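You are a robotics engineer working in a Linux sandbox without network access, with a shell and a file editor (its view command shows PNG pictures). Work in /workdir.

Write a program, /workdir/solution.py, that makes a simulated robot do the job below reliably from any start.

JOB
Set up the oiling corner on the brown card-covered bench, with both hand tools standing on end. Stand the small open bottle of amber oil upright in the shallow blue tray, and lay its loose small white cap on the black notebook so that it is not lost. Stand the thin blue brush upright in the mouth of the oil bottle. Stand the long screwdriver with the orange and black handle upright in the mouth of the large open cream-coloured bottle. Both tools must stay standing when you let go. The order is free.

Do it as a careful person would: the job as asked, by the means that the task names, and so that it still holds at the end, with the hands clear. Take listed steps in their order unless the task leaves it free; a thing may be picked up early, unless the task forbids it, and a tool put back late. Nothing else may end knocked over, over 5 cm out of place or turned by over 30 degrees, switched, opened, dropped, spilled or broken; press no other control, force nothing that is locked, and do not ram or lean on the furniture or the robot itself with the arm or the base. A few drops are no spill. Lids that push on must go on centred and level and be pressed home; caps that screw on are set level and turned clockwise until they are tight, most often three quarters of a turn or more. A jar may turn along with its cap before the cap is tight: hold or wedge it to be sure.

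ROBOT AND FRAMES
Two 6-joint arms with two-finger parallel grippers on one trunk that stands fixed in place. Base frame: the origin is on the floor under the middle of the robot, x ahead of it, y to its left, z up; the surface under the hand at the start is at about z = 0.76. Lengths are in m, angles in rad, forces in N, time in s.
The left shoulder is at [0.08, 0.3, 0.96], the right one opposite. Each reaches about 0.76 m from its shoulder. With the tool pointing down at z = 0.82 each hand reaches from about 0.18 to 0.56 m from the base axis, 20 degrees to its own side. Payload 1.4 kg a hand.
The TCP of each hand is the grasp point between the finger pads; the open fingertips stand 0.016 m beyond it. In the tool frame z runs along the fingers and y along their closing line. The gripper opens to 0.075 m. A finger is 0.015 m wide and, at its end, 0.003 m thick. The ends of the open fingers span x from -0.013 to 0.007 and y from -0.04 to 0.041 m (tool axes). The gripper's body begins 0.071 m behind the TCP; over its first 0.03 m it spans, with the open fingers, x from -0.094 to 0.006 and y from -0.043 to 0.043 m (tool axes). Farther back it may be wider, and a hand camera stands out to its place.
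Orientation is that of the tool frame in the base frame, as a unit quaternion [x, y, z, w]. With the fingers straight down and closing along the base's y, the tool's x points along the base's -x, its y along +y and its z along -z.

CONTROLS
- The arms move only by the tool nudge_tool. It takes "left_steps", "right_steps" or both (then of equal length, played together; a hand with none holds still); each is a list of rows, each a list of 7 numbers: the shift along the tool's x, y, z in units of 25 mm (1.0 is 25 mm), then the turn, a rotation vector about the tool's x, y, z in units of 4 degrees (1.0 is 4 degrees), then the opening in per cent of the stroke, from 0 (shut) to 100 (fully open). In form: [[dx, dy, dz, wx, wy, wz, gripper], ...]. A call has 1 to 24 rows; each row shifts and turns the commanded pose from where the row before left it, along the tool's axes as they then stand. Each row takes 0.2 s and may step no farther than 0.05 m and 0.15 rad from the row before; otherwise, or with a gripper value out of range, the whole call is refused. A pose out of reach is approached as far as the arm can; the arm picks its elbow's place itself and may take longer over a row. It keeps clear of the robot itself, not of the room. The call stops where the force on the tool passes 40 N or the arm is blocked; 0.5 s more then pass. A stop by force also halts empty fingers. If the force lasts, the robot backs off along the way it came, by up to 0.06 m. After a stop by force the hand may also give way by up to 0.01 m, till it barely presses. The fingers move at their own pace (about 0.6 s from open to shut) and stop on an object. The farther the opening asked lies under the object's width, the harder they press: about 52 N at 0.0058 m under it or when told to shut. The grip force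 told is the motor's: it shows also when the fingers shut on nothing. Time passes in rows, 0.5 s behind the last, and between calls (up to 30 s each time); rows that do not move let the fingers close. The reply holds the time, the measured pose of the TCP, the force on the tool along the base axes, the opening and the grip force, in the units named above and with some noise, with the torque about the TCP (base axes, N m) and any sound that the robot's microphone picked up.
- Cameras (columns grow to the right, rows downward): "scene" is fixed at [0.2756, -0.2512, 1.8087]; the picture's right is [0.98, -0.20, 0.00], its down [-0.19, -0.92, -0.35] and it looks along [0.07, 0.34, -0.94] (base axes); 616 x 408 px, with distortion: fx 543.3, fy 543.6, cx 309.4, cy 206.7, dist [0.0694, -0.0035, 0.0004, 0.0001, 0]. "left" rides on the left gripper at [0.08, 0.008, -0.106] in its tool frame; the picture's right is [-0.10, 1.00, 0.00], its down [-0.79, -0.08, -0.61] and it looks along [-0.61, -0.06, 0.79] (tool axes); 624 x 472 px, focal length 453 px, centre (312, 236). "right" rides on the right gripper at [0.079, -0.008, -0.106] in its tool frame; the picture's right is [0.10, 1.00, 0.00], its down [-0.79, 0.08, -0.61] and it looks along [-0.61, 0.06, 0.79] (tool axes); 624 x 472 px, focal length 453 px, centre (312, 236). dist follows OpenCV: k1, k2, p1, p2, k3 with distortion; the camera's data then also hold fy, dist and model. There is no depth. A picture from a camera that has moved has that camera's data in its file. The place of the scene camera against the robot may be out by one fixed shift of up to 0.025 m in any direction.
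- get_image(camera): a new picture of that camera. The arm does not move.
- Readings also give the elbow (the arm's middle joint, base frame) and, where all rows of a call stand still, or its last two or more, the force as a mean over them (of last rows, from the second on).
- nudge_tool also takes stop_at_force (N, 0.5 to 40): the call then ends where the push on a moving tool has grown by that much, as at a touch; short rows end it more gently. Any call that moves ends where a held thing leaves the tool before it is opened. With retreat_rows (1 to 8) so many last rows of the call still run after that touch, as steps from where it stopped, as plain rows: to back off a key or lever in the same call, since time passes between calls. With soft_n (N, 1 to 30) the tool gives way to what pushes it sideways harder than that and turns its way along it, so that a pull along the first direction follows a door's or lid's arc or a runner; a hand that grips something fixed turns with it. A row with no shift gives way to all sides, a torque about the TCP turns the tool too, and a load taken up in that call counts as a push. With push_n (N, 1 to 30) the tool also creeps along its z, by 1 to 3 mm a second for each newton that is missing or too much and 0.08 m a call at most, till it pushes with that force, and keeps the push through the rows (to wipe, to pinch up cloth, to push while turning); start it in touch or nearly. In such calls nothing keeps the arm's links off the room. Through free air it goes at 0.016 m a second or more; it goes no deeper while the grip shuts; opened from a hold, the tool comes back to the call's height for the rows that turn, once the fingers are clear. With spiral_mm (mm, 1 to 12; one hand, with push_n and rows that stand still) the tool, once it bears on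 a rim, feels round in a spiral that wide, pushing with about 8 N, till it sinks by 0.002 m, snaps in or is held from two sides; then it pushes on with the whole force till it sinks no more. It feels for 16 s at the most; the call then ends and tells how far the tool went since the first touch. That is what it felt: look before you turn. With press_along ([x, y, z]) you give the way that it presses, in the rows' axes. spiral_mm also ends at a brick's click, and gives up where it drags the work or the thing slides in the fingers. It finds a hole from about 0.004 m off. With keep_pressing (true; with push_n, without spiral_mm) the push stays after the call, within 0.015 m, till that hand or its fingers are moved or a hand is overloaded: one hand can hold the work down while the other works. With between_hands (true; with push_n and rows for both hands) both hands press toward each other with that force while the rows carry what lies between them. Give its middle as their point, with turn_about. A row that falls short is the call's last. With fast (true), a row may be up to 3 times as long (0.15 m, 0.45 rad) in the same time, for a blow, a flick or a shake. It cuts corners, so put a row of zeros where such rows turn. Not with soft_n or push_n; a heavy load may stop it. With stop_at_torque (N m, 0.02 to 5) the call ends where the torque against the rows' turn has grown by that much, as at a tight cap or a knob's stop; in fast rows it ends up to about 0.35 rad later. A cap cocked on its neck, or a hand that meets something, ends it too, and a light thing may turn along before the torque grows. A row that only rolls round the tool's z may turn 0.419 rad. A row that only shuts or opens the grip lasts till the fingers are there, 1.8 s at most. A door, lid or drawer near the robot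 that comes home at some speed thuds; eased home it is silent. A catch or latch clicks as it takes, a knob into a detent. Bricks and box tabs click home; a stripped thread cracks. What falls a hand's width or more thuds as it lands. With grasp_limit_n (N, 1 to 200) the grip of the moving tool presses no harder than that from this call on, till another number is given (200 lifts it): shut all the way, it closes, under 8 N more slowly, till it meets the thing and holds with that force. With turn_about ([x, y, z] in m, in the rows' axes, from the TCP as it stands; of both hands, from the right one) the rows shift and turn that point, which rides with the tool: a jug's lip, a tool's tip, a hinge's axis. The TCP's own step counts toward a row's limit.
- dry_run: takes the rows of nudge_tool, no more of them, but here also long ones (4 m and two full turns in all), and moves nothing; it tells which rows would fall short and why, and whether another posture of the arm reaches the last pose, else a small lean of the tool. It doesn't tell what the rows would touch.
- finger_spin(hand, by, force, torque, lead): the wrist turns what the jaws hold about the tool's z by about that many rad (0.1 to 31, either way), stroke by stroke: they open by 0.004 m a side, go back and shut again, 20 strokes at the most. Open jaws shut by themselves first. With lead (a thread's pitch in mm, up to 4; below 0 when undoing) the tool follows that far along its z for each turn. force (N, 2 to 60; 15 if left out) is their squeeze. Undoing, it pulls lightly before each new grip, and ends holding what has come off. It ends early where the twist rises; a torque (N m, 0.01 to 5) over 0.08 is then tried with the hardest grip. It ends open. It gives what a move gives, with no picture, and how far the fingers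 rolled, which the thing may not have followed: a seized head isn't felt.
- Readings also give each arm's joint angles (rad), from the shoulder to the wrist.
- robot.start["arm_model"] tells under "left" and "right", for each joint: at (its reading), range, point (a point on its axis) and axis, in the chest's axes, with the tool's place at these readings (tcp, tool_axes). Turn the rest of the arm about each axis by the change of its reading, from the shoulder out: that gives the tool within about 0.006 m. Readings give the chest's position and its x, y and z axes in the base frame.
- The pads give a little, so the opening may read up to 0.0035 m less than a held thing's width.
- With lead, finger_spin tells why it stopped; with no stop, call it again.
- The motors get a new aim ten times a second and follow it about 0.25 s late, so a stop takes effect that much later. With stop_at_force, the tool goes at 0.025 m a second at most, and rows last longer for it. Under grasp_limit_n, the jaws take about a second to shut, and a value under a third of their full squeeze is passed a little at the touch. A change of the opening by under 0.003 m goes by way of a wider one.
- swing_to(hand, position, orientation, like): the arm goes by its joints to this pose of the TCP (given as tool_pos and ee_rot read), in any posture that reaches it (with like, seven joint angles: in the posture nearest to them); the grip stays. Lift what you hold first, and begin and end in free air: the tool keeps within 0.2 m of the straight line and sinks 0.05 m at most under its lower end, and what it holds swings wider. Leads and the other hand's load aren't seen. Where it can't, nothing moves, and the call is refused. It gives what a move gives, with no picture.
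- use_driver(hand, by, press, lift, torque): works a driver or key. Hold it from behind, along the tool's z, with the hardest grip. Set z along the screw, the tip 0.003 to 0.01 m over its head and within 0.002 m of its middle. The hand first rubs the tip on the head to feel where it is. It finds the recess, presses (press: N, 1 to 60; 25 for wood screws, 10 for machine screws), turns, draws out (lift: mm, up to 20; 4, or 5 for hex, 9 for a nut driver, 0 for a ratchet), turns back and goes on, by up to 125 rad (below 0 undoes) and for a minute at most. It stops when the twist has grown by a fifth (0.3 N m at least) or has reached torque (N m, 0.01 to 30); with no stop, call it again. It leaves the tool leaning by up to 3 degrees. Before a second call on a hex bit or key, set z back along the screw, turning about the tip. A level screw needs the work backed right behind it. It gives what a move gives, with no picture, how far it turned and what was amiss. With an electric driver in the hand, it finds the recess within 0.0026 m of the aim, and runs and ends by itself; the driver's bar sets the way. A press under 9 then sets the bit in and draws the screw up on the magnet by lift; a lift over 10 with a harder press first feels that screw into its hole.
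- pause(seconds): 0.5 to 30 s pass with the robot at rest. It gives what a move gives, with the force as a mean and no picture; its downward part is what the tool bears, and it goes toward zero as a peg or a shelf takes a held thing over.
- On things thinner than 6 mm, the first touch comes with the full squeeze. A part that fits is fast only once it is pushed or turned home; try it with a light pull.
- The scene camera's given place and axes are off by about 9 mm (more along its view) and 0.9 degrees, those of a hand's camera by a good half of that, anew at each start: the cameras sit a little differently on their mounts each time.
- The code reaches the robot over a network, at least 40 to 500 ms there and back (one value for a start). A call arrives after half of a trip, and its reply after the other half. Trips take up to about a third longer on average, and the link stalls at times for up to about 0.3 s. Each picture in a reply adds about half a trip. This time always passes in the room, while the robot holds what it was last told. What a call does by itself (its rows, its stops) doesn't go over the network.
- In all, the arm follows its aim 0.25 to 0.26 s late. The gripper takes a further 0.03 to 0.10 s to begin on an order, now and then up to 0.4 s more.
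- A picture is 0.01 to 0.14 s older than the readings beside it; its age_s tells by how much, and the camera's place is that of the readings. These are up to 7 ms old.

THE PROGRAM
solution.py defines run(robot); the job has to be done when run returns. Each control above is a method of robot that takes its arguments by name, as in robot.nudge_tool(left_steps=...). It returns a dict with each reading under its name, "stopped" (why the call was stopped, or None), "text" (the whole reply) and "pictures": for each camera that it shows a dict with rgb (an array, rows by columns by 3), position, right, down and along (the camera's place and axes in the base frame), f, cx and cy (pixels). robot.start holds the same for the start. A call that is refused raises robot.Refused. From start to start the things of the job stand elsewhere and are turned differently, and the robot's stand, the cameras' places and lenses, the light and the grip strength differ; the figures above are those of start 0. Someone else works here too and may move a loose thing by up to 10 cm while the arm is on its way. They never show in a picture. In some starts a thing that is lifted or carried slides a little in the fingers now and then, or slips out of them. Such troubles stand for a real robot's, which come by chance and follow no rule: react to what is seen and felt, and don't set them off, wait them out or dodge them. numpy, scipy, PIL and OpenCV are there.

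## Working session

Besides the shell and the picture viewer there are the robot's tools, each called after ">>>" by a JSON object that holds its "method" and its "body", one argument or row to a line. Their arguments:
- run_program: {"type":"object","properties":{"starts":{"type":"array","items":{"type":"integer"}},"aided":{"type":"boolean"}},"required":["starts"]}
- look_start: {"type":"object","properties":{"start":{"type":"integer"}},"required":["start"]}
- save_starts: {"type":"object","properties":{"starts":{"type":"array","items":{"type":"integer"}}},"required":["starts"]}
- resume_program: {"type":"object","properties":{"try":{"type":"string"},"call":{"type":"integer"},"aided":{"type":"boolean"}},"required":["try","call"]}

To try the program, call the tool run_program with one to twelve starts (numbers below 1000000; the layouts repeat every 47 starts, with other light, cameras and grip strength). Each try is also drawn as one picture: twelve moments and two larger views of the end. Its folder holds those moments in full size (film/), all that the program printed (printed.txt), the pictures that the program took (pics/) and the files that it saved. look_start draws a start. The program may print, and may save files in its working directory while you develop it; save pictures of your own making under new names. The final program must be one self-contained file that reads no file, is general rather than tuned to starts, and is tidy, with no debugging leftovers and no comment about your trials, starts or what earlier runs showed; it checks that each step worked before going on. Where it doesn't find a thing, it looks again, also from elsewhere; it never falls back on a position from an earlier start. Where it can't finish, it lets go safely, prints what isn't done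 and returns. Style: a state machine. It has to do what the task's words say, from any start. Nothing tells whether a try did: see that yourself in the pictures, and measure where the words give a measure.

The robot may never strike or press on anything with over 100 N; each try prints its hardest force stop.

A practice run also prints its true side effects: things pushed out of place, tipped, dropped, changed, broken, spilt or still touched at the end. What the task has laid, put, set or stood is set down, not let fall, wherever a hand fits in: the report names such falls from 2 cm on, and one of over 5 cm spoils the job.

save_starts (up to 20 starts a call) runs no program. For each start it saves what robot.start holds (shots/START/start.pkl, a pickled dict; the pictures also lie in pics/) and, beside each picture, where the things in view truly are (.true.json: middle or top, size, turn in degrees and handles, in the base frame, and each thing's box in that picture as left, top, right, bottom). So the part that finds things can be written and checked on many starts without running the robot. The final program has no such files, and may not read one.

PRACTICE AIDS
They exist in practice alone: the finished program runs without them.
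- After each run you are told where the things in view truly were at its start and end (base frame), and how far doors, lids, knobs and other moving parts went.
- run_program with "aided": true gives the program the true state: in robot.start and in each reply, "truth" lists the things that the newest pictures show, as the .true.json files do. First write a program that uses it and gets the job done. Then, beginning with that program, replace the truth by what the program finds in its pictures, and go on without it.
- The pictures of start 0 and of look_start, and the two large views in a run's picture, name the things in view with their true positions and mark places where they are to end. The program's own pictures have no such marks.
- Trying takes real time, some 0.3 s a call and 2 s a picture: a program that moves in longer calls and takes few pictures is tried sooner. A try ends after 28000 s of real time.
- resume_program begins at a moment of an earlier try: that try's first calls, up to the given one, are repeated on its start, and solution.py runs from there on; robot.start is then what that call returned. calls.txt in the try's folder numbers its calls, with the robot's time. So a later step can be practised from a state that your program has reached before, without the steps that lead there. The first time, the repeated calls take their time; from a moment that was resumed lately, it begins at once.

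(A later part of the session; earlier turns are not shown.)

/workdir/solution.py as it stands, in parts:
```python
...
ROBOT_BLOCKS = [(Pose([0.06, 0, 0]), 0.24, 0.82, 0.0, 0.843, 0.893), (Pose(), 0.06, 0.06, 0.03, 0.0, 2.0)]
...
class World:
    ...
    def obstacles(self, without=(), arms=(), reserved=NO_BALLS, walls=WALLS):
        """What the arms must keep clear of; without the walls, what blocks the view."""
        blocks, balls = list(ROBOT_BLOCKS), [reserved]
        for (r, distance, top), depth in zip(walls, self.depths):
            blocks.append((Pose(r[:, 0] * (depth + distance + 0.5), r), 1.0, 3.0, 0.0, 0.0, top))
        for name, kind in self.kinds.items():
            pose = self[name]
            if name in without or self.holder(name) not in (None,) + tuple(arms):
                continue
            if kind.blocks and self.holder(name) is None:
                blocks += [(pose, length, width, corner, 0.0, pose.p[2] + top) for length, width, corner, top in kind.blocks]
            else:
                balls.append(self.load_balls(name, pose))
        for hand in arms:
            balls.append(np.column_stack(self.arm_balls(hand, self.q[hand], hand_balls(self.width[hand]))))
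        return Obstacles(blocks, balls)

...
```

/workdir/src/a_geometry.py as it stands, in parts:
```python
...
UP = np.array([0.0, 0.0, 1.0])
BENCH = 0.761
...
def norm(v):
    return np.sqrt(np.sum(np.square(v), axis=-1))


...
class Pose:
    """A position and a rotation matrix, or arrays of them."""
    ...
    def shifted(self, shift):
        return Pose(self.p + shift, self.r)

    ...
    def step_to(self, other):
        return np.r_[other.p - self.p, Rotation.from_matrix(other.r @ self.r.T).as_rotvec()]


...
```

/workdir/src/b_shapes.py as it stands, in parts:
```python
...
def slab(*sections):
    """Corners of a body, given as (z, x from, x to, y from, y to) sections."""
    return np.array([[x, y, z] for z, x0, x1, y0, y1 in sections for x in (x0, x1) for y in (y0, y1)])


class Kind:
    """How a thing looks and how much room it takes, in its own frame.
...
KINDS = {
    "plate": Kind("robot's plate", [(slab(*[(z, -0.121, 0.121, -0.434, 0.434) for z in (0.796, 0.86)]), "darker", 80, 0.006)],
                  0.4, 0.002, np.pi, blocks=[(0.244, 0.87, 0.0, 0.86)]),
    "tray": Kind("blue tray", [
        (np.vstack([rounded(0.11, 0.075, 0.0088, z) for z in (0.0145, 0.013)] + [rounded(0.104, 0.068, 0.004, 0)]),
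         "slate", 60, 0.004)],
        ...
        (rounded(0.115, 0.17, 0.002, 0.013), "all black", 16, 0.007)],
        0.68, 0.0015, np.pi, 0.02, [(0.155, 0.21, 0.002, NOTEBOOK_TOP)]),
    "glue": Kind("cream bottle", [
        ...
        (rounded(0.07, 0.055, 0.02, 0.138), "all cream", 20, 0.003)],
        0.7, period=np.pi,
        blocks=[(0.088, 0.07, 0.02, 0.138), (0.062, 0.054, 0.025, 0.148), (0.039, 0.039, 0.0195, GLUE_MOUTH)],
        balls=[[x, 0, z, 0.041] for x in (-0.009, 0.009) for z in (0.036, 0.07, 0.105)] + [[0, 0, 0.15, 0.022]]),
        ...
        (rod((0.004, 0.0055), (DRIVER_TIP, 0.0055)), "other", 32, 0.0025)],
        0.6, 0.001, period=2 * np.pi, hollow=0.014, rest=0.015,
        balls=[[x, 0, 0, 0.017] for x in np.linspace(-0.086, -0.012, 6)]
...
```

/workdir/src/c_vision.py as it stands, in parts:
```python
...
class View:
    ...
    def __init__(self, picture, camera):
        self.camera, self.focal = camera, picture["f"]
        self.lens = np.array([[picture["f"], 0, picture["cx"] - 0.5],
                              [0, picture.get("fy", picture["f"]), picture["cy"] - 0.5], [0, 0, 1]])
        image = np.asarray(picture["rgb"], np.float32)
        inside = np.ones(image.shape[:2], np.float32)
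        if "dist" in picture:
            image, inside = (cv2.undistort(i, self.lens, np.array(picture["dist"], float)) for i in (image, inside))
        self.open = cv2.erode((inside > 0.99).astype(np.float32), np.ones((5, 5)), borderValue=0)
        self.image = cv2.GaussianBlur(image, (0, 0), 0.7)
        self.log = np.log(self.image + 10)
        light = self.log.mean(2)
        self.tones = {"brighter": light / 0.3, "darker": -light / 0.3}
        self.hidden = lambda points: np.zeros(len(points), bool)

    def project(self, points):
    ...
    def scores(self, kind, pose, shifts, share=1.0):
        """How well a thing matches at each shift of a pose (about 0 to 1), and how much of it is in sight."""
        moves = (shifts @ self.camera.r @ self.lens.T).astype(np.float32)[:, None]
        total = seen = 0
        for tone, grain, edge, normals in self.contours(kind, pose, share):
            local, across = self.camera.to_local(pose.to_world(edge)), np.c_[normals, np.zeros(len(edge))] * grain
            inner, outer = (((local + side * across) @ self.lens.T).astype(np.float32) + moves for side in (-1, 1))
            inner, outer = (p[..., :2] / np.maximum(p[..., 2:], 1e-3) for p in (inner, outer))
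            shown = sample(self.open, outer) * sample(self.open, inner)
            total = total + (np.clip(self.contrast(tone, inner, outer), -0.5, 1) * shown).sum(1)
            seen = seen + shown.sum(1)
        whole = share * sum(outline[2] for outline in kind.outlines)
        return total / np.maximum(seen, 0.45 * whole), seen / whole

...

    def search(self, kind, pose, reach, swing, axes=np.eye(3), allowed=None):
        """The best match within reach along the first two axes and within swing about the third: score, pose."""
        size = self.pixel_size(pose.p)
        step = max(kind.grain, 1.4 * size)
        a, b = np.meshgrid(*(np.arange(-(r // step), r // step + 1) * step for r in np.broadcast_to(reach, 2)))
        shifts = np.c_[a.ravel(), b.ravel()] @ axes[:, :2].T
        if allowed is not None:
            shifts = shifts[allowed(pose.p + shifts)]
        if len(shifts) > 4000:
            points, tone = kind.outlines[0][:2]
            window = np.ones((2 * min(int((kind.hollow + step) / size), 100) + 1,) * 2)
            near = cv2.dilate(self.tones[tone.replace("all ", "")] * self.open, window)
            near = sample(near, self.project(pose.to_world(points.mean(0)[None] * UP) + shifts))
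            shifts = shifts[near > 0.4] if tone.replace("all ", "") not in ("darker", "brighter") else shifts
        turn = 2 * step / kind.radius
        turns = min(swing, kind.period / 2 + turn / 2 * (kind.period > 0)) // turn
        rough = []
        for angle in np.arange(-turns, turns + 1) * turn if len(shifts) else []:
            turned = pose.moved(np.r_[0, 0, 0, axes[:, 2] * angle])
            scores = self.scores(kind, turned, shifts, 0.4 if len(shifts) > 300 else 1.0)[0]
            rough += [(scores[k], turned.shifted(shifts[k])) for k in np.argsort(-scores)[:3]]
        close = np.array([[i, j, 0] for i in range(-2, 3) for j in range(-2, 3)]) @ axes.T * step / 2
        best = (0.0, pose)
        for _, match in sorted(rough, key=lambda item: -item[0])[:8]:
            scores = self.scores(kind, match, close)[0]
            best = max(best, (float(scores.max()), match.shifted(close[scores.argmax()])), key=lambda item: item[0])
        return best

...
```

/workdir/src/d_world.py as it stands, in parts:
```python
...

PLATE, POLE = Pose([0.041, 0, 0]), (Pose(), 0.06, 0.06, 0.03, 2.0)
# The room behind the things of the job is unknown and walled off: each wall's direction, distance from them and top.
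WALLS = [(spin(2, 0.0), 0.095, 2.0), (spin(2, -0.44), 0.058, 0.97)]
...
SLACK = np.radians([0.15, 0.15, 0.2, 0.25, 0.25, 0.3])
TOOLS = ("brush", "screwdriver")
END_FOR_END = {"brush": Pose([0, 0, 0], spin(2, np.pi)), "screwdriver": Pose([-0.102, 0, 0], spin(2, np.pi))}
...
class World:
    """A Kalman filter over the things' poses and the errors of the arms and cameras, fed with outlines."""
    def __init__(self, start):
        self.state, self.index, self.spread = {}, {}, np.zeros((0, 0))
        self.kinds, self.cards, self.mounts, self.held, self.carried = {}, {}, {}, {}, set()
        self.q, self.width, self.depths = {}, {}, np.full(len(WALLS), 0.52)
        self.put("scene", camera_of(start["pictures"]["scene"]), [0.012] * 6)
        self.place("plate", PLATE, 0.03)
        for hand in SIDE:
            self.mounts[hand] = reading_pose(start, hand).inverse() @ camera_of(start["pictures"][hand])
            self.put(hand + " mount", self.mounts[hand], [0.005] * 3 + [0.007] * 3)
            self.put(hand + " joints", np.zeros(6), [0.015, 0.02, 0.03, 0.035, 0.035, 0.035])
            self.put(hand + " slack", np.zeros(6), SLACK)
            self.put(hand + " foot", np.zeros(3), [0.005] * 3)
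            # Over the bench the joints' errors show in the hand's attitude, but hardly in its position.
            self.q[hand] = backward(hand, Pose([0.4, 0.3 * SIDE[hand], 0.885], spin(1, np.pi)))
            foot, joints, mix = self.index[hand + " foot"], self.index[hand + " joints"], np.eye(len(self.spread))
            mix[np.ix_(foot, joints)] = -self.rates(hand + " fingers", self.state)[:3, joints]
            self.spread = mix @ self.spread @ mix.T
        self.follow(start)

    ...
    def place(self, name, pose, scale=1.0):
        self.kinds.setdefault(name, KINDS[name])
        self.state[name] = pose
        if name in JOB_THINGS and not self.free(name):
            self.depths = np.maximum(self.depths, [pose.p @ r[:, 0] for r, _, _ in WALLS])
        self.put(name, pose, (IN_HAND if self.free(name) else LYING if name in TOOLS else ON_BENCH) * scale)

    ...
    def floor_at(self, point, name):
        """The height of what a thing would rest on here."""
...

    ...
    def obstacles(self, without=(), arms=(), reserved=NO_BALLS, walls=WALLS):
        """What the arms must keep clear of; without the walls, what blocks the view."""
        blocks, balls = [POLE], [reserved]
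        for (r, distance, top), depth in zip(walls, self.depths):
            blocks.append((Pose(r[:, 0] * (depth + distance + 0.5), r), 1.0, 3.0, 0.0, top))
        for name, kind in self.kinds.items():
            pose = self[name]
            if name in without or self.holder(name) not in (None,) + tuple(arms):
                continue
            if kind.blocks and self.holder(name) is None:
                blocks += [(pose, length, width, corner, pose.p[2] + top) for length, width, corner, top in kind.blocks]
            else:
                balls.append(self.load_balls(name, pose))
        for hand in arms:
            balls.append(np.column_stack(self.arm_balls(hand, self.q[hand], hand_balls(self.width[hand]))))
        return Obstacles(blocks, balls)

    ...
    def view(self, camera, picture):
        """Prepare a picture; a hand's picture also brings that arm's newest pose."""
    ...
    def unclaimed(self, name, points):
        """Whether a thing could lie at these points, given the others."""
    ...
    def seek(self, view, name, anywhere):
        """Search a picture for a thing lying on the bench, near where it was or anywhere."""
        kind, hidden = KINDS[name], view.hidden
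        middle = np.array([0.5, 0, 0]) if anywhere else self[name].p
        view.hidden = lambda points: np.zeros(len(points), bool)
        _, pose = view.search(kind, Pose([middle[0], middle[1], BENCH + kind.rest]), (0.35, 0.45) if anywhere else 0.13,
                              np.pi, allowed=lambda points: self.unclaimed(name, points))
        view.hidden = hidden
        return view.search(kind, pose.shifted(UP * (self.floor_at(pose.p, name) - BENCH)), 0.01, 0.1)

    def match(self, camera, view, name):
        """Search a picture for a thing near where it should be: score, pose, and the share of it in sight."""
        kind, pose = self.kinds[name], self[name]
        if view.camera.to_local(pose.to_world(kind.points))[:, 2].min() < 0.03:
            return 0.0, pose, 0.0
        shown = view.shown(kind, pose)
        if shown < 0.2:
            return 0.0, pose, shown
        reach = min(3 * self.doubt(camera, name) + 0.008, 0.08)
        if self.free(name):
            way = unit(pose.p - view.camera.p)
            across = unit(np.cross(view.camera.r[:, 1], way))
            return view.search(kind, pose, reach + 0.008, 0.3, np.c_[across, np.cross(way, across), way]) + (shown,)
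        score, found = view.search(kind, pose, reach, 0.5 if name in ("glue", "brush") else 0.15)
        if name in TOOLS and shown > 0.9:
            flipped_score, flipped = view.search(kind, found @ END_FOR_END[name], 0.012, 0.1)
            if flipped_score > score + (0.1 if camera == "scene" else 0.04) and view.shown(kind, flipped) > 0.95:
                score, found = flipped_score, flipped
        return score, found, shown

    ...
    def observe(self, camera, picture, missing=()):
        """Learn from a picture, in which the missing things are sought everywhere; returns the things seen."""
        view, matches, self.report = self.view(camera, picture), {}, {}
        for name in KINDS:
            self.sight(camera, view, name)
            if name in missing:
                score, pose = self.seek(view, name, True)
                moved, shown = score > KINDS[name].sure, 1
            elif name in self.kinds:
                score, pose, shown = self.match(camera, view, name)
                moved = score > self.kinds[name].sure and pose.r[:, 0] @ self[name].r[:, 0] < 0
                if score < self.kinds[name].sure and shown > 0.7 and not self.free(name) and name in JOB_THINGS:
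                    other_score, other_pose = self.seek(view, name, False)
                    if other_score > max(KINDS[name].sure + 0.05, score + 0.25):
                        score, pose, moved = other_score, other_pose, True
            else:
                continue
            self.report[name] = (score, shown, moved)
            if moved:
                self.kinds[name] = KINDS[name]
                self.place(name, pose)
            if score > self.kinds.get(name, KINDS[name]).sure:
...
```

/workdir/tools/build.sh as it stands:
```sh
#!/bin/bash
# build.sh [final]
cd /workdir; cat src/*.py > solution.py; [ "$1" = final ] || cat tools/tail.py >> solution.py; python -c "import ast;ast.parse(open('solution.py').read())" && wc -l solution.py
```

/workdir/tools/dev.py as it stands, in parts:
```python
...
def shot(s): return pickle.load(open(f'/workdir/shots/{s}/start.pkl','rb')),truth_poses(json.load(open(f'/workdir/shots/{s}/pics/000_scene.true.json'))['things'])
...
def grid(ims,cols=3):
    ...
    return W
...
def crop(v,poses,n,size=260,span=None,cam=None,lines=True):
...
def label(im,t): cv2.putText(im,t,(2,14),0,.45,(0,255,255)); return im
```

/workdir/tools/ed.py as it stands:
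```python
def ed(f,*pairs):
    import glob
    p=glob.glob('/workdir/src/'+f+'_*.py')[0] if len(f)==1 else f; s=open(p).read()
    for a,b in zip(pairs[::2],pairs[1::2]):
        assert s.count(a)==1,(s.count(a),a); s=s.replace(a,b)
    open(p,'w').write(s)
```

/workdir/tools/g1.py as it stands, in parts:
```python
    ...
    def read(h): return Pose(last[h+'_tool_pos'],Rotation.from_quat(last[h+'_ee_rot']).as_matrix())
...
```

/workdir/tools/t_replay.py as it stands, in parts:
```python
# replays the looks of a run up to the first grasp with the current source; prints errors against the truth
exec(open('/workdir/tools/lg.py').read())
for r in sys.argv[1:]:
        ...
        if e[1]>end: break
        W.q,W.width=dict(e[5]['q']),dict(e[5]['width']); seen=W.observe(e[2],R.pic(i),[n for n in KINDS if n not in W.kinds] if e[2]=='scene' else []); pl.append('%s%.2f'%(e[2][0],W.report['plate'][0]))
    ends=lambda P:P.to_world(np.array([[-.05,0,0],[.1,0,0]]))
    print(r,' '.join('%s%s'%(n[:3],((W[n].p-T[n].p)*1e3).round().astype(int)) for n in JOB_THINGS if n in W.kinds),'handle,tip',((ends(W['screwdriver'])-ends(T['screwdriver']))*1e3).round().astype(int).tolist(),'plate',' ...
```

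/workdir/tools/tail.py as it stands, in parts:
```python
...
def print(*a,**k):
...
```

View /workdir/viz/a.png

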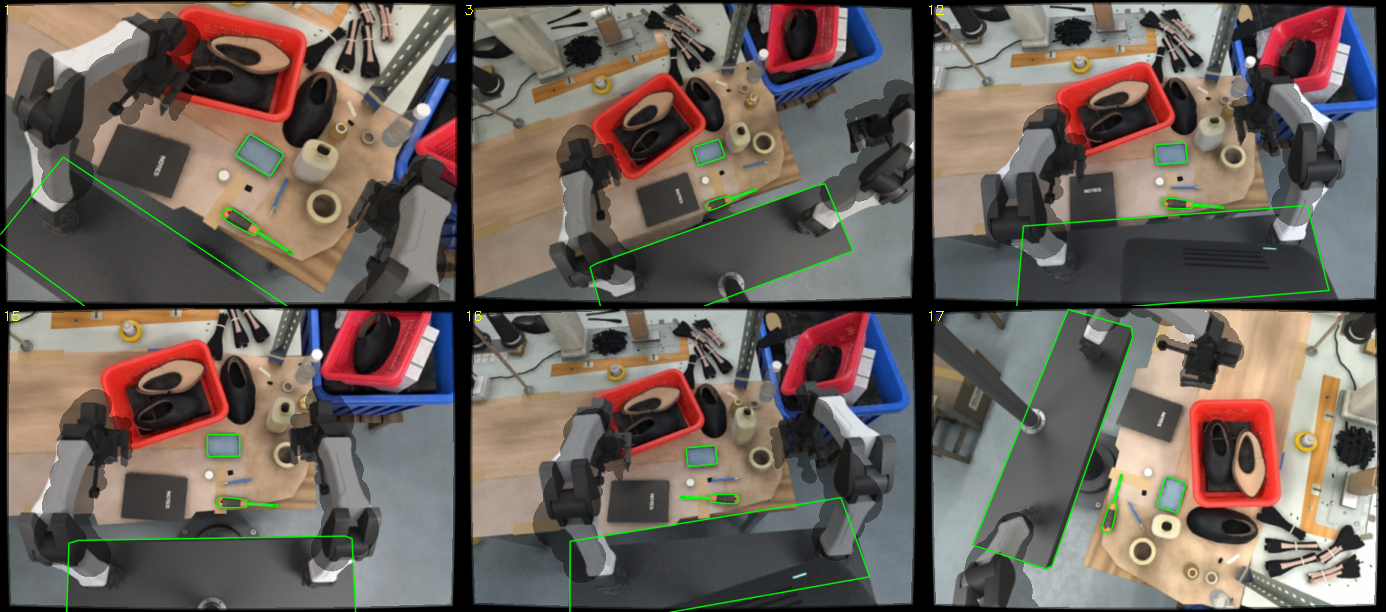

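```bash
cd /workdir/tools; export OMP_NUM_THREADS=1 OPENBLAS_NUM_THREADS=1; cat > /tmp/e.py <<'E'
import sys; sys.path.insert(0,'/workdir/tools')
from ed import ed
ed('b','''    "plate": Kind("robot's plate", [(slab(*[(z, -0.121, 0.121, -0.434, 0.434) for z in (0.796, 0.86)]), "darker", 80, 0.006)],
                  0.4, 0.002, np.pi, blocks=[(0.244, 0.87, 0.0, 0.86)]),
''','')
ed('d','''PLATE, POLE = Pose([0.041, 0, 0]), (Pose(), 0.06, 0.06, 0.03, 2.0)
''','''ROBOT_BLOCKS = [(Pose([0.041, 0, 0]), 0.248, 0.874, 0.0, 0.862), (Pose(), 0.06, 0.06, 0.03, 2.0)]
''','blocks, balls = [POLE], [reserved]','blocks, balls = list(ROBOT_BLOCKS), [reserved]','''        self.place("plate", PLATE, 0.03)
''','')
ed('/workdir/tools/t_replay.py',"; pl.append('%s%.2f'%(e[2][0],W.report['plate'][0]))","",",'plate',' '.join(p for p in pl if p[1:]!='0.00')[:40]","")
E
python /tmp/e.py; cat > t_first.py <<'E'
# first scene look on the saved starts: what is found wrongly or not at all
exec(open('/workdir/tools/dev.py').read())
ims=[];S={n:[] for n in KINDS}
for s in eval(sys.argv[1]):
    st,T=shot(s); W=World(st); p=st['pictures']['scene']; W.observe('scene',p,list(KINDS)); off=W['tray'].p-T['tray'].p
    for n in KINDS:
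        sc=W.report[n][0]
        if n not in W.kinds: print(s,n,'missing %.2f'%sc); ims.append(label(crop(W.last_view,{n:T[n].shifted(off)},n,200,.1),'%d %s true'%(s,n))); continue
        e=norm((W[n].p-T[n].p-off)[:2]); yaw=abs(W[n].step_to(T[n])[5])
        if e>(.05 if n in('shoe','basket') else .02) or n in TOOLS and yaw>.3: print(s,n,'wrong %.2f'%sc,e.round(3),yaw.round(1)); ims+=[label(crop(W.last_view,{n:W[n]},n,200,.1),'%d %s found'%(s,n)),label(crop(W.last_view,{n:T[n].shifted(off)},n,200,.1),'true')]
        else: S[n].append(sc)
print({n:np.percentile(v,[0,20,50]).round(2).tolist() for n,v in S.items()})
if ims: cv2.imwrite('/workdir/viz/%s.png'%sys.argv[2],grid(ims[:18],6))
E
(python t_first.py "range(0,20)" a > /tmp/r1.txt 2>&1 & python t_first.py "range(20,39)" b > /tmp/r2.txt 2>&1; wait); cat /tmp/r1.txt /tmp/r2.txt
```

```text
5 tape missing 0.14
10 tape missing 0.12
11 brush wrong 0.73 0.0 3.1
11 tape missing 0.49
13 shoe wrong 0.71 0.339 0.4
17 brush wrong 0.86 0.393 2.3
18 tape missing 0.20
19 tape missing 0.09
{'tray': [0.89, 0.92, 0.94], 'basket': [0.67, 0.9, 0.98], 'notebook': [0.74, 0.83, 0.91], 'glue': [0.85, 0.87, 0.9], 'oil': [0.57, 0.66, 0.71], 'cap': [0.7, 0.78, 0.88], 'screwdriver': [0.72, 0.76, 0.8], 'brush': [0.7, 0.78, 0.82], 'tape': [0.82, 0.9, 0.93], 'shoe': [0.8, 0.88, 0.9]}
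21 tape missing 0.14
26 notebook wrong 0.75 0.053 1.5
26 shoe wrong 0.55 0.4 1.8
31 oil missing 0.36
38 tape missing 0.52
{'tray': [0.88, 0.91, 0.94], 'basket': [0.83, 0.94, 0.99], 'notebook': [0.71, 0.82, 0.91], 'glue': [0.81, 0.88, 0.92], 'oil': [0.61, 0.72, 0.75], 'cap': [0.73, 0.79, 0.9], 'screwdriver': [0.73, 0.77, 0.8], 'brush': [0.68, 0.74, 0.82], 'tape': [0.64, 0.82, 0.89], 'shoe': [0.8, 0.84, 0.89]}
```

View /workdir/viz/a.png

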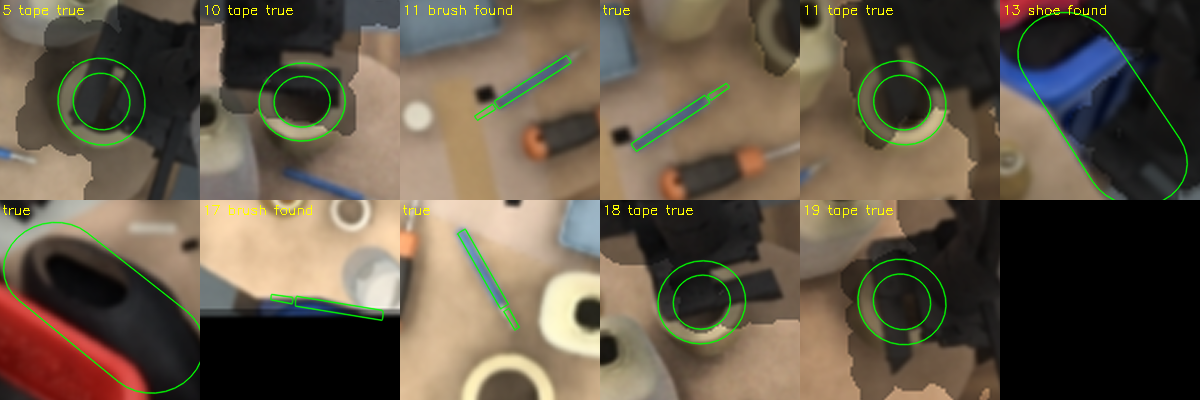

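```bash
cd /workdir/tools; export OMP_NUM_THREADS=1 OPENBLAS_NUM_THREADS=1; cat > /tmp/e.py <<'E'
import sys; sys.path.insert(0,'/workdir/tools')
from ed import ed
ed('c','''        self.hidden = lambda points: np.zeros(len(points), bool)
''','''        self.hidden, self.least_shown = lambda points: np.zeros(len(points), bool), 0.45
''','total / np.maximum(seen, 0.45 * whole)','total / np.maximum(seen, self.least_shown * whole)',
'''    def search(self''','''    def evidence(self, kind, pose):
        """The score of a pose if what is out of sight counts half."""
        score, shown = self.scores(kind, pose, np.zeros((1, 3)))
        return (score * shown + (1 - shown) / 2)[0]

    def search(self''')
ed('d','''        kind, hidden = KINDS[name], view.hidden
''','''        kind, plain = KINDS[name], copy.copy(view)
''','''        view.hidden = lambda points: np.zeros(len(points), bool)
        _, pose = view.search(kind, Pose([middle[0], middle[1], BENCH + kind.rest]), (0.35, 0.45) if anywhere else 0.13,
                              np.pi, allowed=lambda points: self.unclaimed(name, points))
        view.hidden = hidden
        return view.search(kind, pose.shifted(UP * (self.floor_at(pose.p, name) - BENCH)), 0.01, 0.1)
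''','''        plain.hidden, plain.least_shown = lambda points: np.zeros(len(points), bool), 0.75
        _, pose = plain.search(kind, Pose([middle[0], middle[1], BENCH + kind.rest]), (0.35, 0.45) if anywhere else 0.13,
                               np.pi, allowed=lambda points: self.unclaimed(name, points))
        plain.hidden, plain.least_shown = view.hidden, 0.6
        return plain.search(kind, pose.shifted(UP * (self.floor_at(pose.p, name) - BENCH)), 0.01, 0.1)
''',
'''        if name in TOOLS and shown > 0.9:
''','''        if name in TOOLS and shown > 0.7:
''','''            if flipped_score > score + (0.1 if camera == "scene" else 0.04) and view.shown(kind, flipped) > 0.95:
''','''            if view.evidence(kind, flipped) > view.evidence(kind, found) + (0.12 if camera == "scene" else 0.05):
''',
'moved, shown = score > KINDS[name].sure, 1','moved, shown = score > KINDS[name].sure + FIRST_SIGHT, 1\n                score *= moved',
'max(KINDS[name].sure + 0.05, score + 0.25)','max(KINDS[name].sure + FIRST_SIGHT, score + 0.2)',
'if score < self.kinds[name].sure and shown > 0.7','if score < self.kinds[name].sure + FIRST_SIGHT and shown > 0.7',
'TOOLS = ("brush"','FIRST_SIGHT = 0.07\nTOOLS = ("brush"')
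ed('b','0.68, 0.0015, np.pi','0.6, 0.0015, np.pi','''        0.7, period=np.pi,
''','''        0.65, period=np.pi,
''','0.6, 0.001, period=2','0.58, 0.001, period=2')
E
python /tmp/e.py; (python t_first.py "[11,13,17,26,31,1,3]" a > /tmp/r1.txt 2>&1 & python t_replay.py 016_start3 016_start12 > /tmp/r2.txt 2>&1; wait); cat /tmp/r1.txt /tmp/r2.txt; ./build.sh
```

```text
11 brush wrong 0.73 0.0 3.1
11 tape missing 0.00
26 tape missing 0.00
31 oil missing 0.00
{'tray': [0.89, 0.9, 0.93], 'basket': [0.85, 0.9, 0.98], 'notebook': [0.67, 0.76, 0.92], 'glue': [0.88, 0.91, 0.93], 'oil': [0.58, 0.65, 0.68], 'cap': [0.7, 0.78, 0.86], 'screwdriver': [0.74, 0.75, 0.79], 'brush': [0.74, 0.78, 0.8], 'tape': [0.81, 0.91, 0.94], 'shoe': [0.79, 0.84, 0.87]}
016_start3 tra[-13   2   1] not[-12   5   0] glu[-12   1   0] oil[-12   0  -1] cap[-11   3   0] bru[-13   3   1] scr[-14   5  -1] handle,tip [[-13, 5, -1], [-16, 5, -3]]
016_start12 tra[-6 -1  1] not[-7 -3  0] glu[-1 -2  0] oil[-1 -3 -1] cap[-5 -1  0] bru[-5 -3  0] scr[-5  1 -1] handle,tip [[-5, 1, 0], [-5, 1, -5]]
1581 solution.py
```

>>> {"method": "run_program", "body": {
  "starts": [3,9,11,14,17,23],
  "aided": true
}}

```text
start 3: the program ran to its end; ended at 446 s after 206 calls; force stops 0; side effects: none; picture: runs/017_start3/film.png
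truly, at the start (base frame, m): small oil bottle middle [0.557, -0.318, 0.809], turned -153.0 degrees; bobbin tray middle [0.42, -0.09, 0.769], turned 90.0 degrees; small lint brush middle [0.314, -0.254, 0.764], turned -97.0 degrees; cross screwdriver middle [0.223, -0.11, 0.777], turned -89.0 degrees; large glue bottle middle [0.427, -0.203, 0.846], turned -2.0 degrees; lid middle [0.32, -0.04, 0.768], turned 90.0 degrees; tally book middle [0.3, 0.12, 0.768], turned 180.0 degrees; shoe upper middle [0.528, 0.111, 0.829], its own corners [[0.536, 0.193, 0.813], [0.472, 0.172, 0.814], [0.517, 0.012, 0.813], [0.594, 0.037, 0.811]], 100% lying open; shoe upper middle [0.527, 0.111, 0.826], its own corners [[0.536, 0.193, 0.811], [0.472, 0.172, 0.81], [0.517, 0.012, 0.81], [0.593, 0.037, 0.809]], 100% lying open; shoe upper middle [0.527, 0.111, 0.824], its own corners [[0.536, 0.193, 0.807], [0.472, 0.172, 0.808], [0.517, 0.012, 0.807], [0.593, 0.037, 0.807]], 100% lying open; shoe upper middle [0.527, 0.111, 0.821], its own corners [[0.536, 0.193, 0.805], [0.472, 0.172, 0.805], [0.517, 0.012, 0.804], [0.593, 0.037, 0.804]], 100% lying open; shoe upper middle [0.528, 0.111, 0.818], its own corners [[0.536, 0.193, 0.802], [0.472, 0.172, 0.802], [0.518, 0.012, 0.802], [0.593, 0.037, 0.802]], 100% lying open; shoe upper middle [0.528, 0.111, 0.816], its own corners [[0.536, 0.193, 0.8], [0.473, 0.172, 0.8], [0.518, 0.012, 0.8], [0.593, 0.037, 0.8]], 100% lying open; red basket middle [0.577, 0.096, 0.814], turned 108.0 degrees; black insole board pack middle [0.577, 0.096, 0.782], turned 108.0 degrees; shoe upper middle [0.631, 0.098, 0.813], its own corners [[0.583, 0.159, 0.837], [0.642, 0.182, 0.818], [0.696, 0.025, 0.813], [0.622, -0.001, 0.825]], 100% lying open
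truly, at the end (base frame, m): small oil bottle middle [0.419, -0.09, 0.814], turned -121.0 degrees; bobbin tray middle [0.42, -0.09, 0.769], turned 90.0 degrees; small lint brush middle [0.42, -0.088, 0.825], turned 180.0 degrees; cross screwdriver middle [0.42, -0.198, 0.93], turned -81.0 degrees; large glue bottle middle [0.421, -0.192, 0.846], turned 19.0 degrees; lid middle [0.297, 0.121, 0.781], turned 120.0 degrees; tally book middle [0.3, 0.12, 0.768], turned 180.0 degrees; masking tape roll middle [0.382, -0.3, 0.782], turned 90.0 degrees; lid middle [0.662, -0.373, 0.945], turned 90.0 degrees
end t445 calls 206 cpu 37

start 9: the program ran to its end; ended at 410 s after 240 calls; force stops 0; side effects: none; picture: runs/017_start9/film.png
truly, at the start (base frame, m): small oil bottle middle [0.697, -0.148, 0.809], turned -19.0 degrees; bobbin tray middle [0.52, 0.01, 0.769], turned 90.0 degrees; small lint brush middle [0.455, -0.12, 0.764], turned 15.0 degrees; cross screwdriver middle [0.335, -0.068, 0.775], turned 75.0 degrees; large glue bottle middle [0.6, -0.181, 0.846], turned 106.0 degrees; lid middle [0.42, 0.06, 0.768], turned 90.0 degrees; tally book middle [0.361, 0.204, 0.768], turned 3.0 degrees; masking tape roll middle [0.482, -0.2, 0.782], turned 90.0 degrees; shoe upper middle [0.628, 0.211, 0.829], its own corners [[0.636, 0.293, 0.813], [0.572, 0.272, 0.814], [0.617, 0.112, 0.813], [0.694, 0.137, 0.811]], 100% lying open; shoe upper middle [0.627, 0.211, 0.826], its own corners [[0.636, 0.293, 0.811], [0.572, 0.272, 0.81], [0.617, 0.112, 0.81], [0.693, 0.137, 0.809]], 100% lying open; shoe upper middle [0.627, 0.211, 0.824], its own corners [[0.636, 0.293, 0.807], [0.572, 0.272, 0.808], [0.617, 0.112, 0.807], [0.693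, 0.137, 0.807]], 100% lying open; shoe upper middle [0.627, 0.211, 0.821], its own corners [[0.636, 0.293, 0.805], [0.572, 0.272, 0.805], [0.617, 0.112, 0.804], [0.693, 0.137, 0.804]], 100% lying open; shoe upper middle [0.628, 0.211, 0.818], its own corners [[0.636, 0.293, 0.802], [0.572, 0.272, 0.802], [0.618, 0.112, 0.802], [0.693, 0.137, 0.802]], 100% lying open; shoe upper middle [0.628, 0.211, 0.816], its own corners [[0.636, 0.293, 0.8], [0.573, 0.272, 0.8], [0.618, 0.112, 0.8], [0.693, 0.137, 0.8]], 100% lying open; red basket middle [0.677, 0.196, 0.814], turned 108.0 degrees; strap snippet middle [0.428, -0.012, 0.762], its own corners [[0.436, -0.021, 0.762], [0.433, -0.002, 0.762], [0.419, -0.004, 0.762], [0.422, -0.023, 0.762]], 100% lying open
truly, at the end (base frame, m): small oil bottle middle [0.521, 0.01, 0.814], turned -13.0 degrees; bobbin tray middle [0.52, 0.01, 0.769], turned 90.0 degrees; small lint brush middle [0.522, 0.014, 0.825], turned 122.0 degrees; cross screwdriver middle [0.584, -0.203, 0.93], turned 140.0 degrees; large glue bottle middle [0.587, -0.206, 0.846], turned 103.0 degrees; lid middle [0.368, 0.204, 0.781], turned 102.0 degrees; tally book middle [0.361, 0.204, 0.768], turned 3.0 degrees
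end t410 calls 240 cpu 43

start 11: the program ran to its end; ended at 405 s after 220 calls; force stops 0; side effects: none; picture: runs/017_start11/film.png
truly, at the start (base frame, m): small oil bottle middle [0.601, -0.293, 0.809], turned 27.0 degrees; bobbin tray middle [0.47, -0.09, 0.769], turned 90.0 degrees; small lint brush middle [0.383, -0.173, 0.765], turned -70.0 degrees; cross screwdriver middle [0.324, -0.235, 0.775], turned -85.0 degrees; large glue bottle middle [0.499, -0.2, 0.846], turned -4.0 degrees; lid middle [0.37, -0.04, 0.768], turned 90.0 degrees; tally book middle [0.288, 0.151, 0.768], turned -178.0 degrees; masking tape roll middle [0.432, -0.3, 0.782], turned 90.0 degrees; strap snippet middle [0.377, -0.112, 0.762], its own corners [[0.386, -0.121, 0.762], [0.383, -0.102, 0.762], [0.369, -0.103, 0.762], [0.372, -0.123, 0.762]], 100% lying open; shoe upper middle [0.578, 0.111, 0.829], its own corners [[0.586, 0.193, 0.813], [0.522, 0.172, 0.814], [0.567, 0.012, 0.813], [0.644, 0.037, 0.811]], 100% lying open; shoe upper middle [0.577, 0.111, 0.826], its own corners [[0.586, 0.193, 0.811], [0.522, 0.172, 0.81], [0.567, 0.012, 0.81], [0.643, 0.037, 0.809]], 100% lying open; shoe upper middle [0.577, 0.111, 0.824], its own corners [[0.586, 0.193, 0.807], [0.522, 0.172, 0.808], [0.567, 0.012, 0.807], [0.643, 0.037, 0.807]], 100% lying open; shoe upper middle [0.577, 0.111, 0.821], its own corners [[0.586, 0.193, 0.805], [0.522, 0.172, 0.805], [0.567, 0.012, 0.804], [0.643, 0.037, 0.804]], 100% lying open; shoe upper middle [0.578, 0.111, 0.818], its own corners [[0.586, 0.193, 0.802], [0.522, 0.172, 0.802], [0.568, 0.012, 0.802], [0.643, 0.037, 0.802]], 100% lying open; shoe upper middle [0.578, 0.111, 0.816], its own corners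 [[0.586, 0.193, 0.8], [0.523, 0.172, 0.8], [0.568, 0.012, 0.8], [0.643, 0.037, 0.8]], 100% lying open; small tape roll middle [0.675, -0.317, 0.766], turned 90.0 degrees
truly, at the end (base frame, m): small oil bottle middle [0.473, -0.094, 0.814], turned 42.0 degrees; bobbin tray middle [0.471, -0.09, 0.769], turned 90.0 degrees; small lint brush middle [0.477, -0.094, 0.824], turned 177.0 degrees; cross screwdriver middle [0.495, -0.201, 0.93], turned -159.0 degrees; large glue bottle middle [0.499, -0.2, 0.846], turned -4.0 degrees; lid middle [0.283, 0.148, 0.781], turned 134.0 degrees; tally book middle [0.288, 0.151, 0.768], turned -178.0 degrees; masking tape roll middle [0.432, -0.3, 0.782], turned 90.0 degrees
end t405 calls 220 cpu 42

start 14: the program ran to its end; ended at 554 s after 264 calls; force stops 0; side effects: none; picture: runs/017_start14/film.png
truly, at the start (base frame, m): small oil bottle middle [0.646, -0.192, 0.809], turned 90.0 degrees; bobbin tray middle [0.47, -0.04, 0.769], turned 90.0 degrees; small lint brush middle [0.38, -0.096, 0.766], turned -61.0 degrees; cross screwdriver middle [0.3, -0.07, 0.777], turned 90.0 degrees; large glue bottle middle [0.552, -0.209, 0.846], turned -70.0 degrees; lid middle [0.37, 0.01, 0.768], turned 90.0 degrees; tally book middle [0.329, 0.295, 0.768], turned 177.0 degrees; masking tape roll middle [0.432, -0.25, 0.782], turned 90.0 degrees; shoe upper middle [0.578, 0.161, 0.829], its own corners [[0.586, 0.243, 0.813], [0.522, 0.222, 0.814], [0.567, 0.062, 0.813], [0.644, 0.087, 0.811]], 100% lying open; shoe upper middle [0.577, 0.161, 0.826], its own corners [[0.586, 0.243, 0.811], [0.522, 0.222, 0.81], [0.567, 0.062, 0.81], [0.643, 0.087, 0.809]], 100% lying open; shoe upper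 middle [0.577, 0.161, 0.824], its own corners [[0.586, 0.243, 0.807], [0.522, 0.222, 0.808], [0.567, 0.062, 0.807], [0.643, 0.087, 0.807]], 100% lying open; shoe upper middle [0.577, 0.161, 0.821], its own corners [[0.586, 0.243, 0.805], [0.522, 0.222, 0.805], [0.567, 0.062, 0.804], [0.643, 0.087, 0.804]], 100% lying open; shoe upper middle [0.578, 0.161, 0.818], its own corners [[0.586, 0.243, 0.802], [0.522, 0.222, 0.802], [0.568, 0.062, 0.802], [0.643, 0.087, 0.802]], 100% lying open; shoe upper middle [0.578, 0.161, 0.816], its own corners [[0.586, 0.243, 0.8], [0.523, 0.222, 0.8], [0.568, 0.062, 0.8], [0.643, 0.087, 0.8]], 100% lying open; strap snippet middle [0.378, -0.062, 0.762], its own corners [[0.386, -0.071, 0.762], [0.383, -0.052, 0.762], [0.369, -0.054, 0.762], [0.372, -0.073, 0.762]], 100% lying open; red basket middle [0.627, 0.146, 0.814], turned 108.0 degrees
truly, at the end (base frame, m): small oil bottle middle [0.466, -0.041, 0.814], turned 90.0 degrees; bobbin tray middle [0.47, -0.04, 0.769], turned 90.0 degrees; small lint brush middle [0.469, -0.041, 0.825], turned 180.0 degrees; cross screwdriver middle [0.52, -0.221, 0.928], turned 32.0 degrees; large glue bottle middle [0.522, -0.223, 0.846], turned -70.0 degrees; lid middle [0.327, 0.289, 0.781], turned 123.0 degrees; tally book middle [0.329, 0.295, 0.768], turned 177.0 degrees; masking tape roll middle [0.432, -0.25, 0.782], turned 90.0 degrees
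carry: the right arm stopped: stopped in row 7 (right hand): the held thing left the tool; the commanded pose is now the measured one
end t553 calls 264 cpu 56

start 17: the program ran to its end; ended at 454 s after 211 calls; force stops 0; side effects: none; picture: runs/017_start17/film.png
truly, at the start (base frame, m): small oil bottle middle [0.6, -0.314, 0.809], turned -160.0 degrees; bobbin tray middle [0.47, -0.09, 0.769], turned 90.0 degrees; small lint brush middle [0.376, -0.197, 0.764], turned -43.0 degrees; cross screwdriver middle [0.287, -0.176, 0.775], turned 94.0 degrees; large glue bottle middle [0.48, -0.202, 0.846], turned -174.0 degrees; lid middle [0.37, -0.04, 0.768], turned 90.0 degrees; tally book middle [0.313, 0.17, 0.768], turned -93.0 degrees; shoe upper middle [0.578, 0.111, 0.829], its own corners [[0.586, 0.193, 0.813], [0.522, 0.172, 0.814], [0.567, 0.012, 0.813], [0.644, 0.037, 0.811]], 100% lying open; shoe upper middle [0.577, 0.111, 0.826], its own corners [[0.586, 0.193, 0.811], [0.522, 0.172, 0.81], [0.567, 0.012, 0.81], [0.643, 0.037, 0.809]], 100% lying open; shoe upper middle [0.577, 0.111, 0.824], its own corners [[0.586, 0.193, 0.807], [0.522, 0.172, 0.808], [0.567, 0.012, 0.807], [0.643, 0.037, 0.807]], 100% lying open; shoe upper middle [0.577, 0.111, 0.821], its own corners [[0.586, 0.193, 0.805], [0.522, 0.172, 0.805], [0.567, 0.012, 0.804], [0.643, 0.037, 0.804]], 100% lying open; shoe upper middle [0.578, 0.111, 0.818], its own corners [[0.586, 0.193, 0.802], [0.522, 0.172, 0.802], [0.568, 0.012, 0.802], [0.643, 0.037, 0.802]], 100% lying open; shoe upper middle [0.578, 0.111, 0.816], its own corners [[0.586, 0.193, 0.8], [0.523, 0.172, 0.8], [0.568, 0.012, 0.8], [0.643, 0.037, 0.8]], 100% lying open; red basket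 middle [0.627, 0.096, 0.814], turned 108.0 degrees; black insole board pack middle [0.627, 0.096, 0.782], turned 108.0 degrees; masking tape roll middle [0.432, -0.3, 0.782], turned 90.0 degrees
truly, at the end (base frame, m): small oil bottle middle [0.471, -0.086, 0.814], turned -135.0 degrees; bobbin tray middle [0.47, -0.09, 0.769], turned 90.0 degrees; small lint brush middle [0.472, -0.087, 0.825], turned 180.0 degrees; cross screwdriver middle [0.481, -0.202, 0.93], turned -11.0 degrees; large glue bottle middle [0.48, -0.202, 0.846], turned -174.0 degrees; lid middle [0.309, 0.166, 0.781], turned 114.0 degrees; tally book middle [0.313, 0.17, 0.768], turned -93.0 degrees; masking tape roll middle [0.432, -0.3, 0.782], turned 90.0 degrees
end t453 calls 211 cpu 45

start 23: the program ran to its end; ended at 506 s after 261 calls; force stops 0; side effects: none; picture: runs/017_start23/film.png
truly, at the start (base frame, m): small oil bottle middle [0.559, -0.294, 0.809], turned -35.0 degrees; bobbin tray middle [0.47, -0.04, 0.769], turned 90.0 degrees; small lint brush middle [0.41, -0.055, 0.766], turned 86.0 degrees; cross screwdriver middle [0.286, -0.095, 0.776], turned 107.0 degrees; large glue bottle middle [0.468, -0.159, 0.846], turned 180.0 degrees; lid middle [0.37, 0.01, 0.768], turned 90.0 degrees; tally book middle [0.332, 0.189, 0.768], turned -5.0 degrees; shoe upper middle [0.578, 0.161, 0.829], its own corners [[0.586, 0.243, 0.813], [0.522, 0.222, 0.814], [0.567, 0.062, 0.813], [0.644, 0.087, 0.811]], 100% lying open; shoe upper middle [0.577, 0.161, 0.826], its own corners [[0.586, 0.243, 0.811], [0.522, 0.222, 0.81], [0.567, 0.062, 0.81], [0.643, 0.087, 0.809]], 100% lying open; shoe upper middle [0.577, 0.161, 0.824], its own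 corners [[0.586, 0.243, 0.807], [0.522, 0.222, 0.808], [0.567, 0.062, 0.807], [0.643, 0.087, 0.807]], 100% lying open; shoe upper middle [0.577, 0.161, 0.821], its own corners [[0.586, 0.243, 0.805], [0.522, 0.222, 0.805], [0.567, 0.062, 0.804], [0.643, 0.087, 0.804]], 100% lying open; shoe upper middle [0.578, 0.161, 0.818], its own corners [[0.586, 0.243, 0.802], [0.522, 0.222, 0.802], [0.568, 0.062, 0.802], [0.643, 0.087, 0.802]], 100% lying open; shoe upper middle [0.578, 0.161, 0.816], its own corners [[0.586, 0.243, 0.8], [0.523, 0.222, 0.8], [0.568, 0.062, 0.8], [0.643, 0.087, 0.8]], 100% lying open; red basket middle [0.627, 0.146, 0.814], turned 108.0 degrees; black insole board pack middle [0.627, 0.146, 0.782], turned 108.0 degrees; shoe upper middle [0.681, 0.148, 0.813], its own corners [[0.633, 0.209, 0.837], [0.692, 0.232, 0.818], [0.746, 0.075, 0.813], [0.672, 0.049, 0.825]], 100% lying open
truly, at the end (base frame, m): small oil bottle middle [0.468, -0.04, 0.814], turned -3.0 degrees; bobbin tray middle [0.471, -0.04, 0.769], turned 90.0 degrees; small lint brush middle [0.469, -0.043, 0.825], turned 180.0 degrees; cross screwdriver middle [0.492, -0.179, 0.929], turned -69.0 degrees; large glue bottle middle [0.494, -0.178, 0.846], turned -179.0 degrees; lid middle [0.335, 0.189, 0.781], turned 105.0 degrees; tally book middle [0.332, 0.189, 0.768], turned -5.0 degrees; masking tape roll middle [0.432, -0.25, 0.782], turned 90.0 degrees
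end t505 calls 261 cpu 93
```

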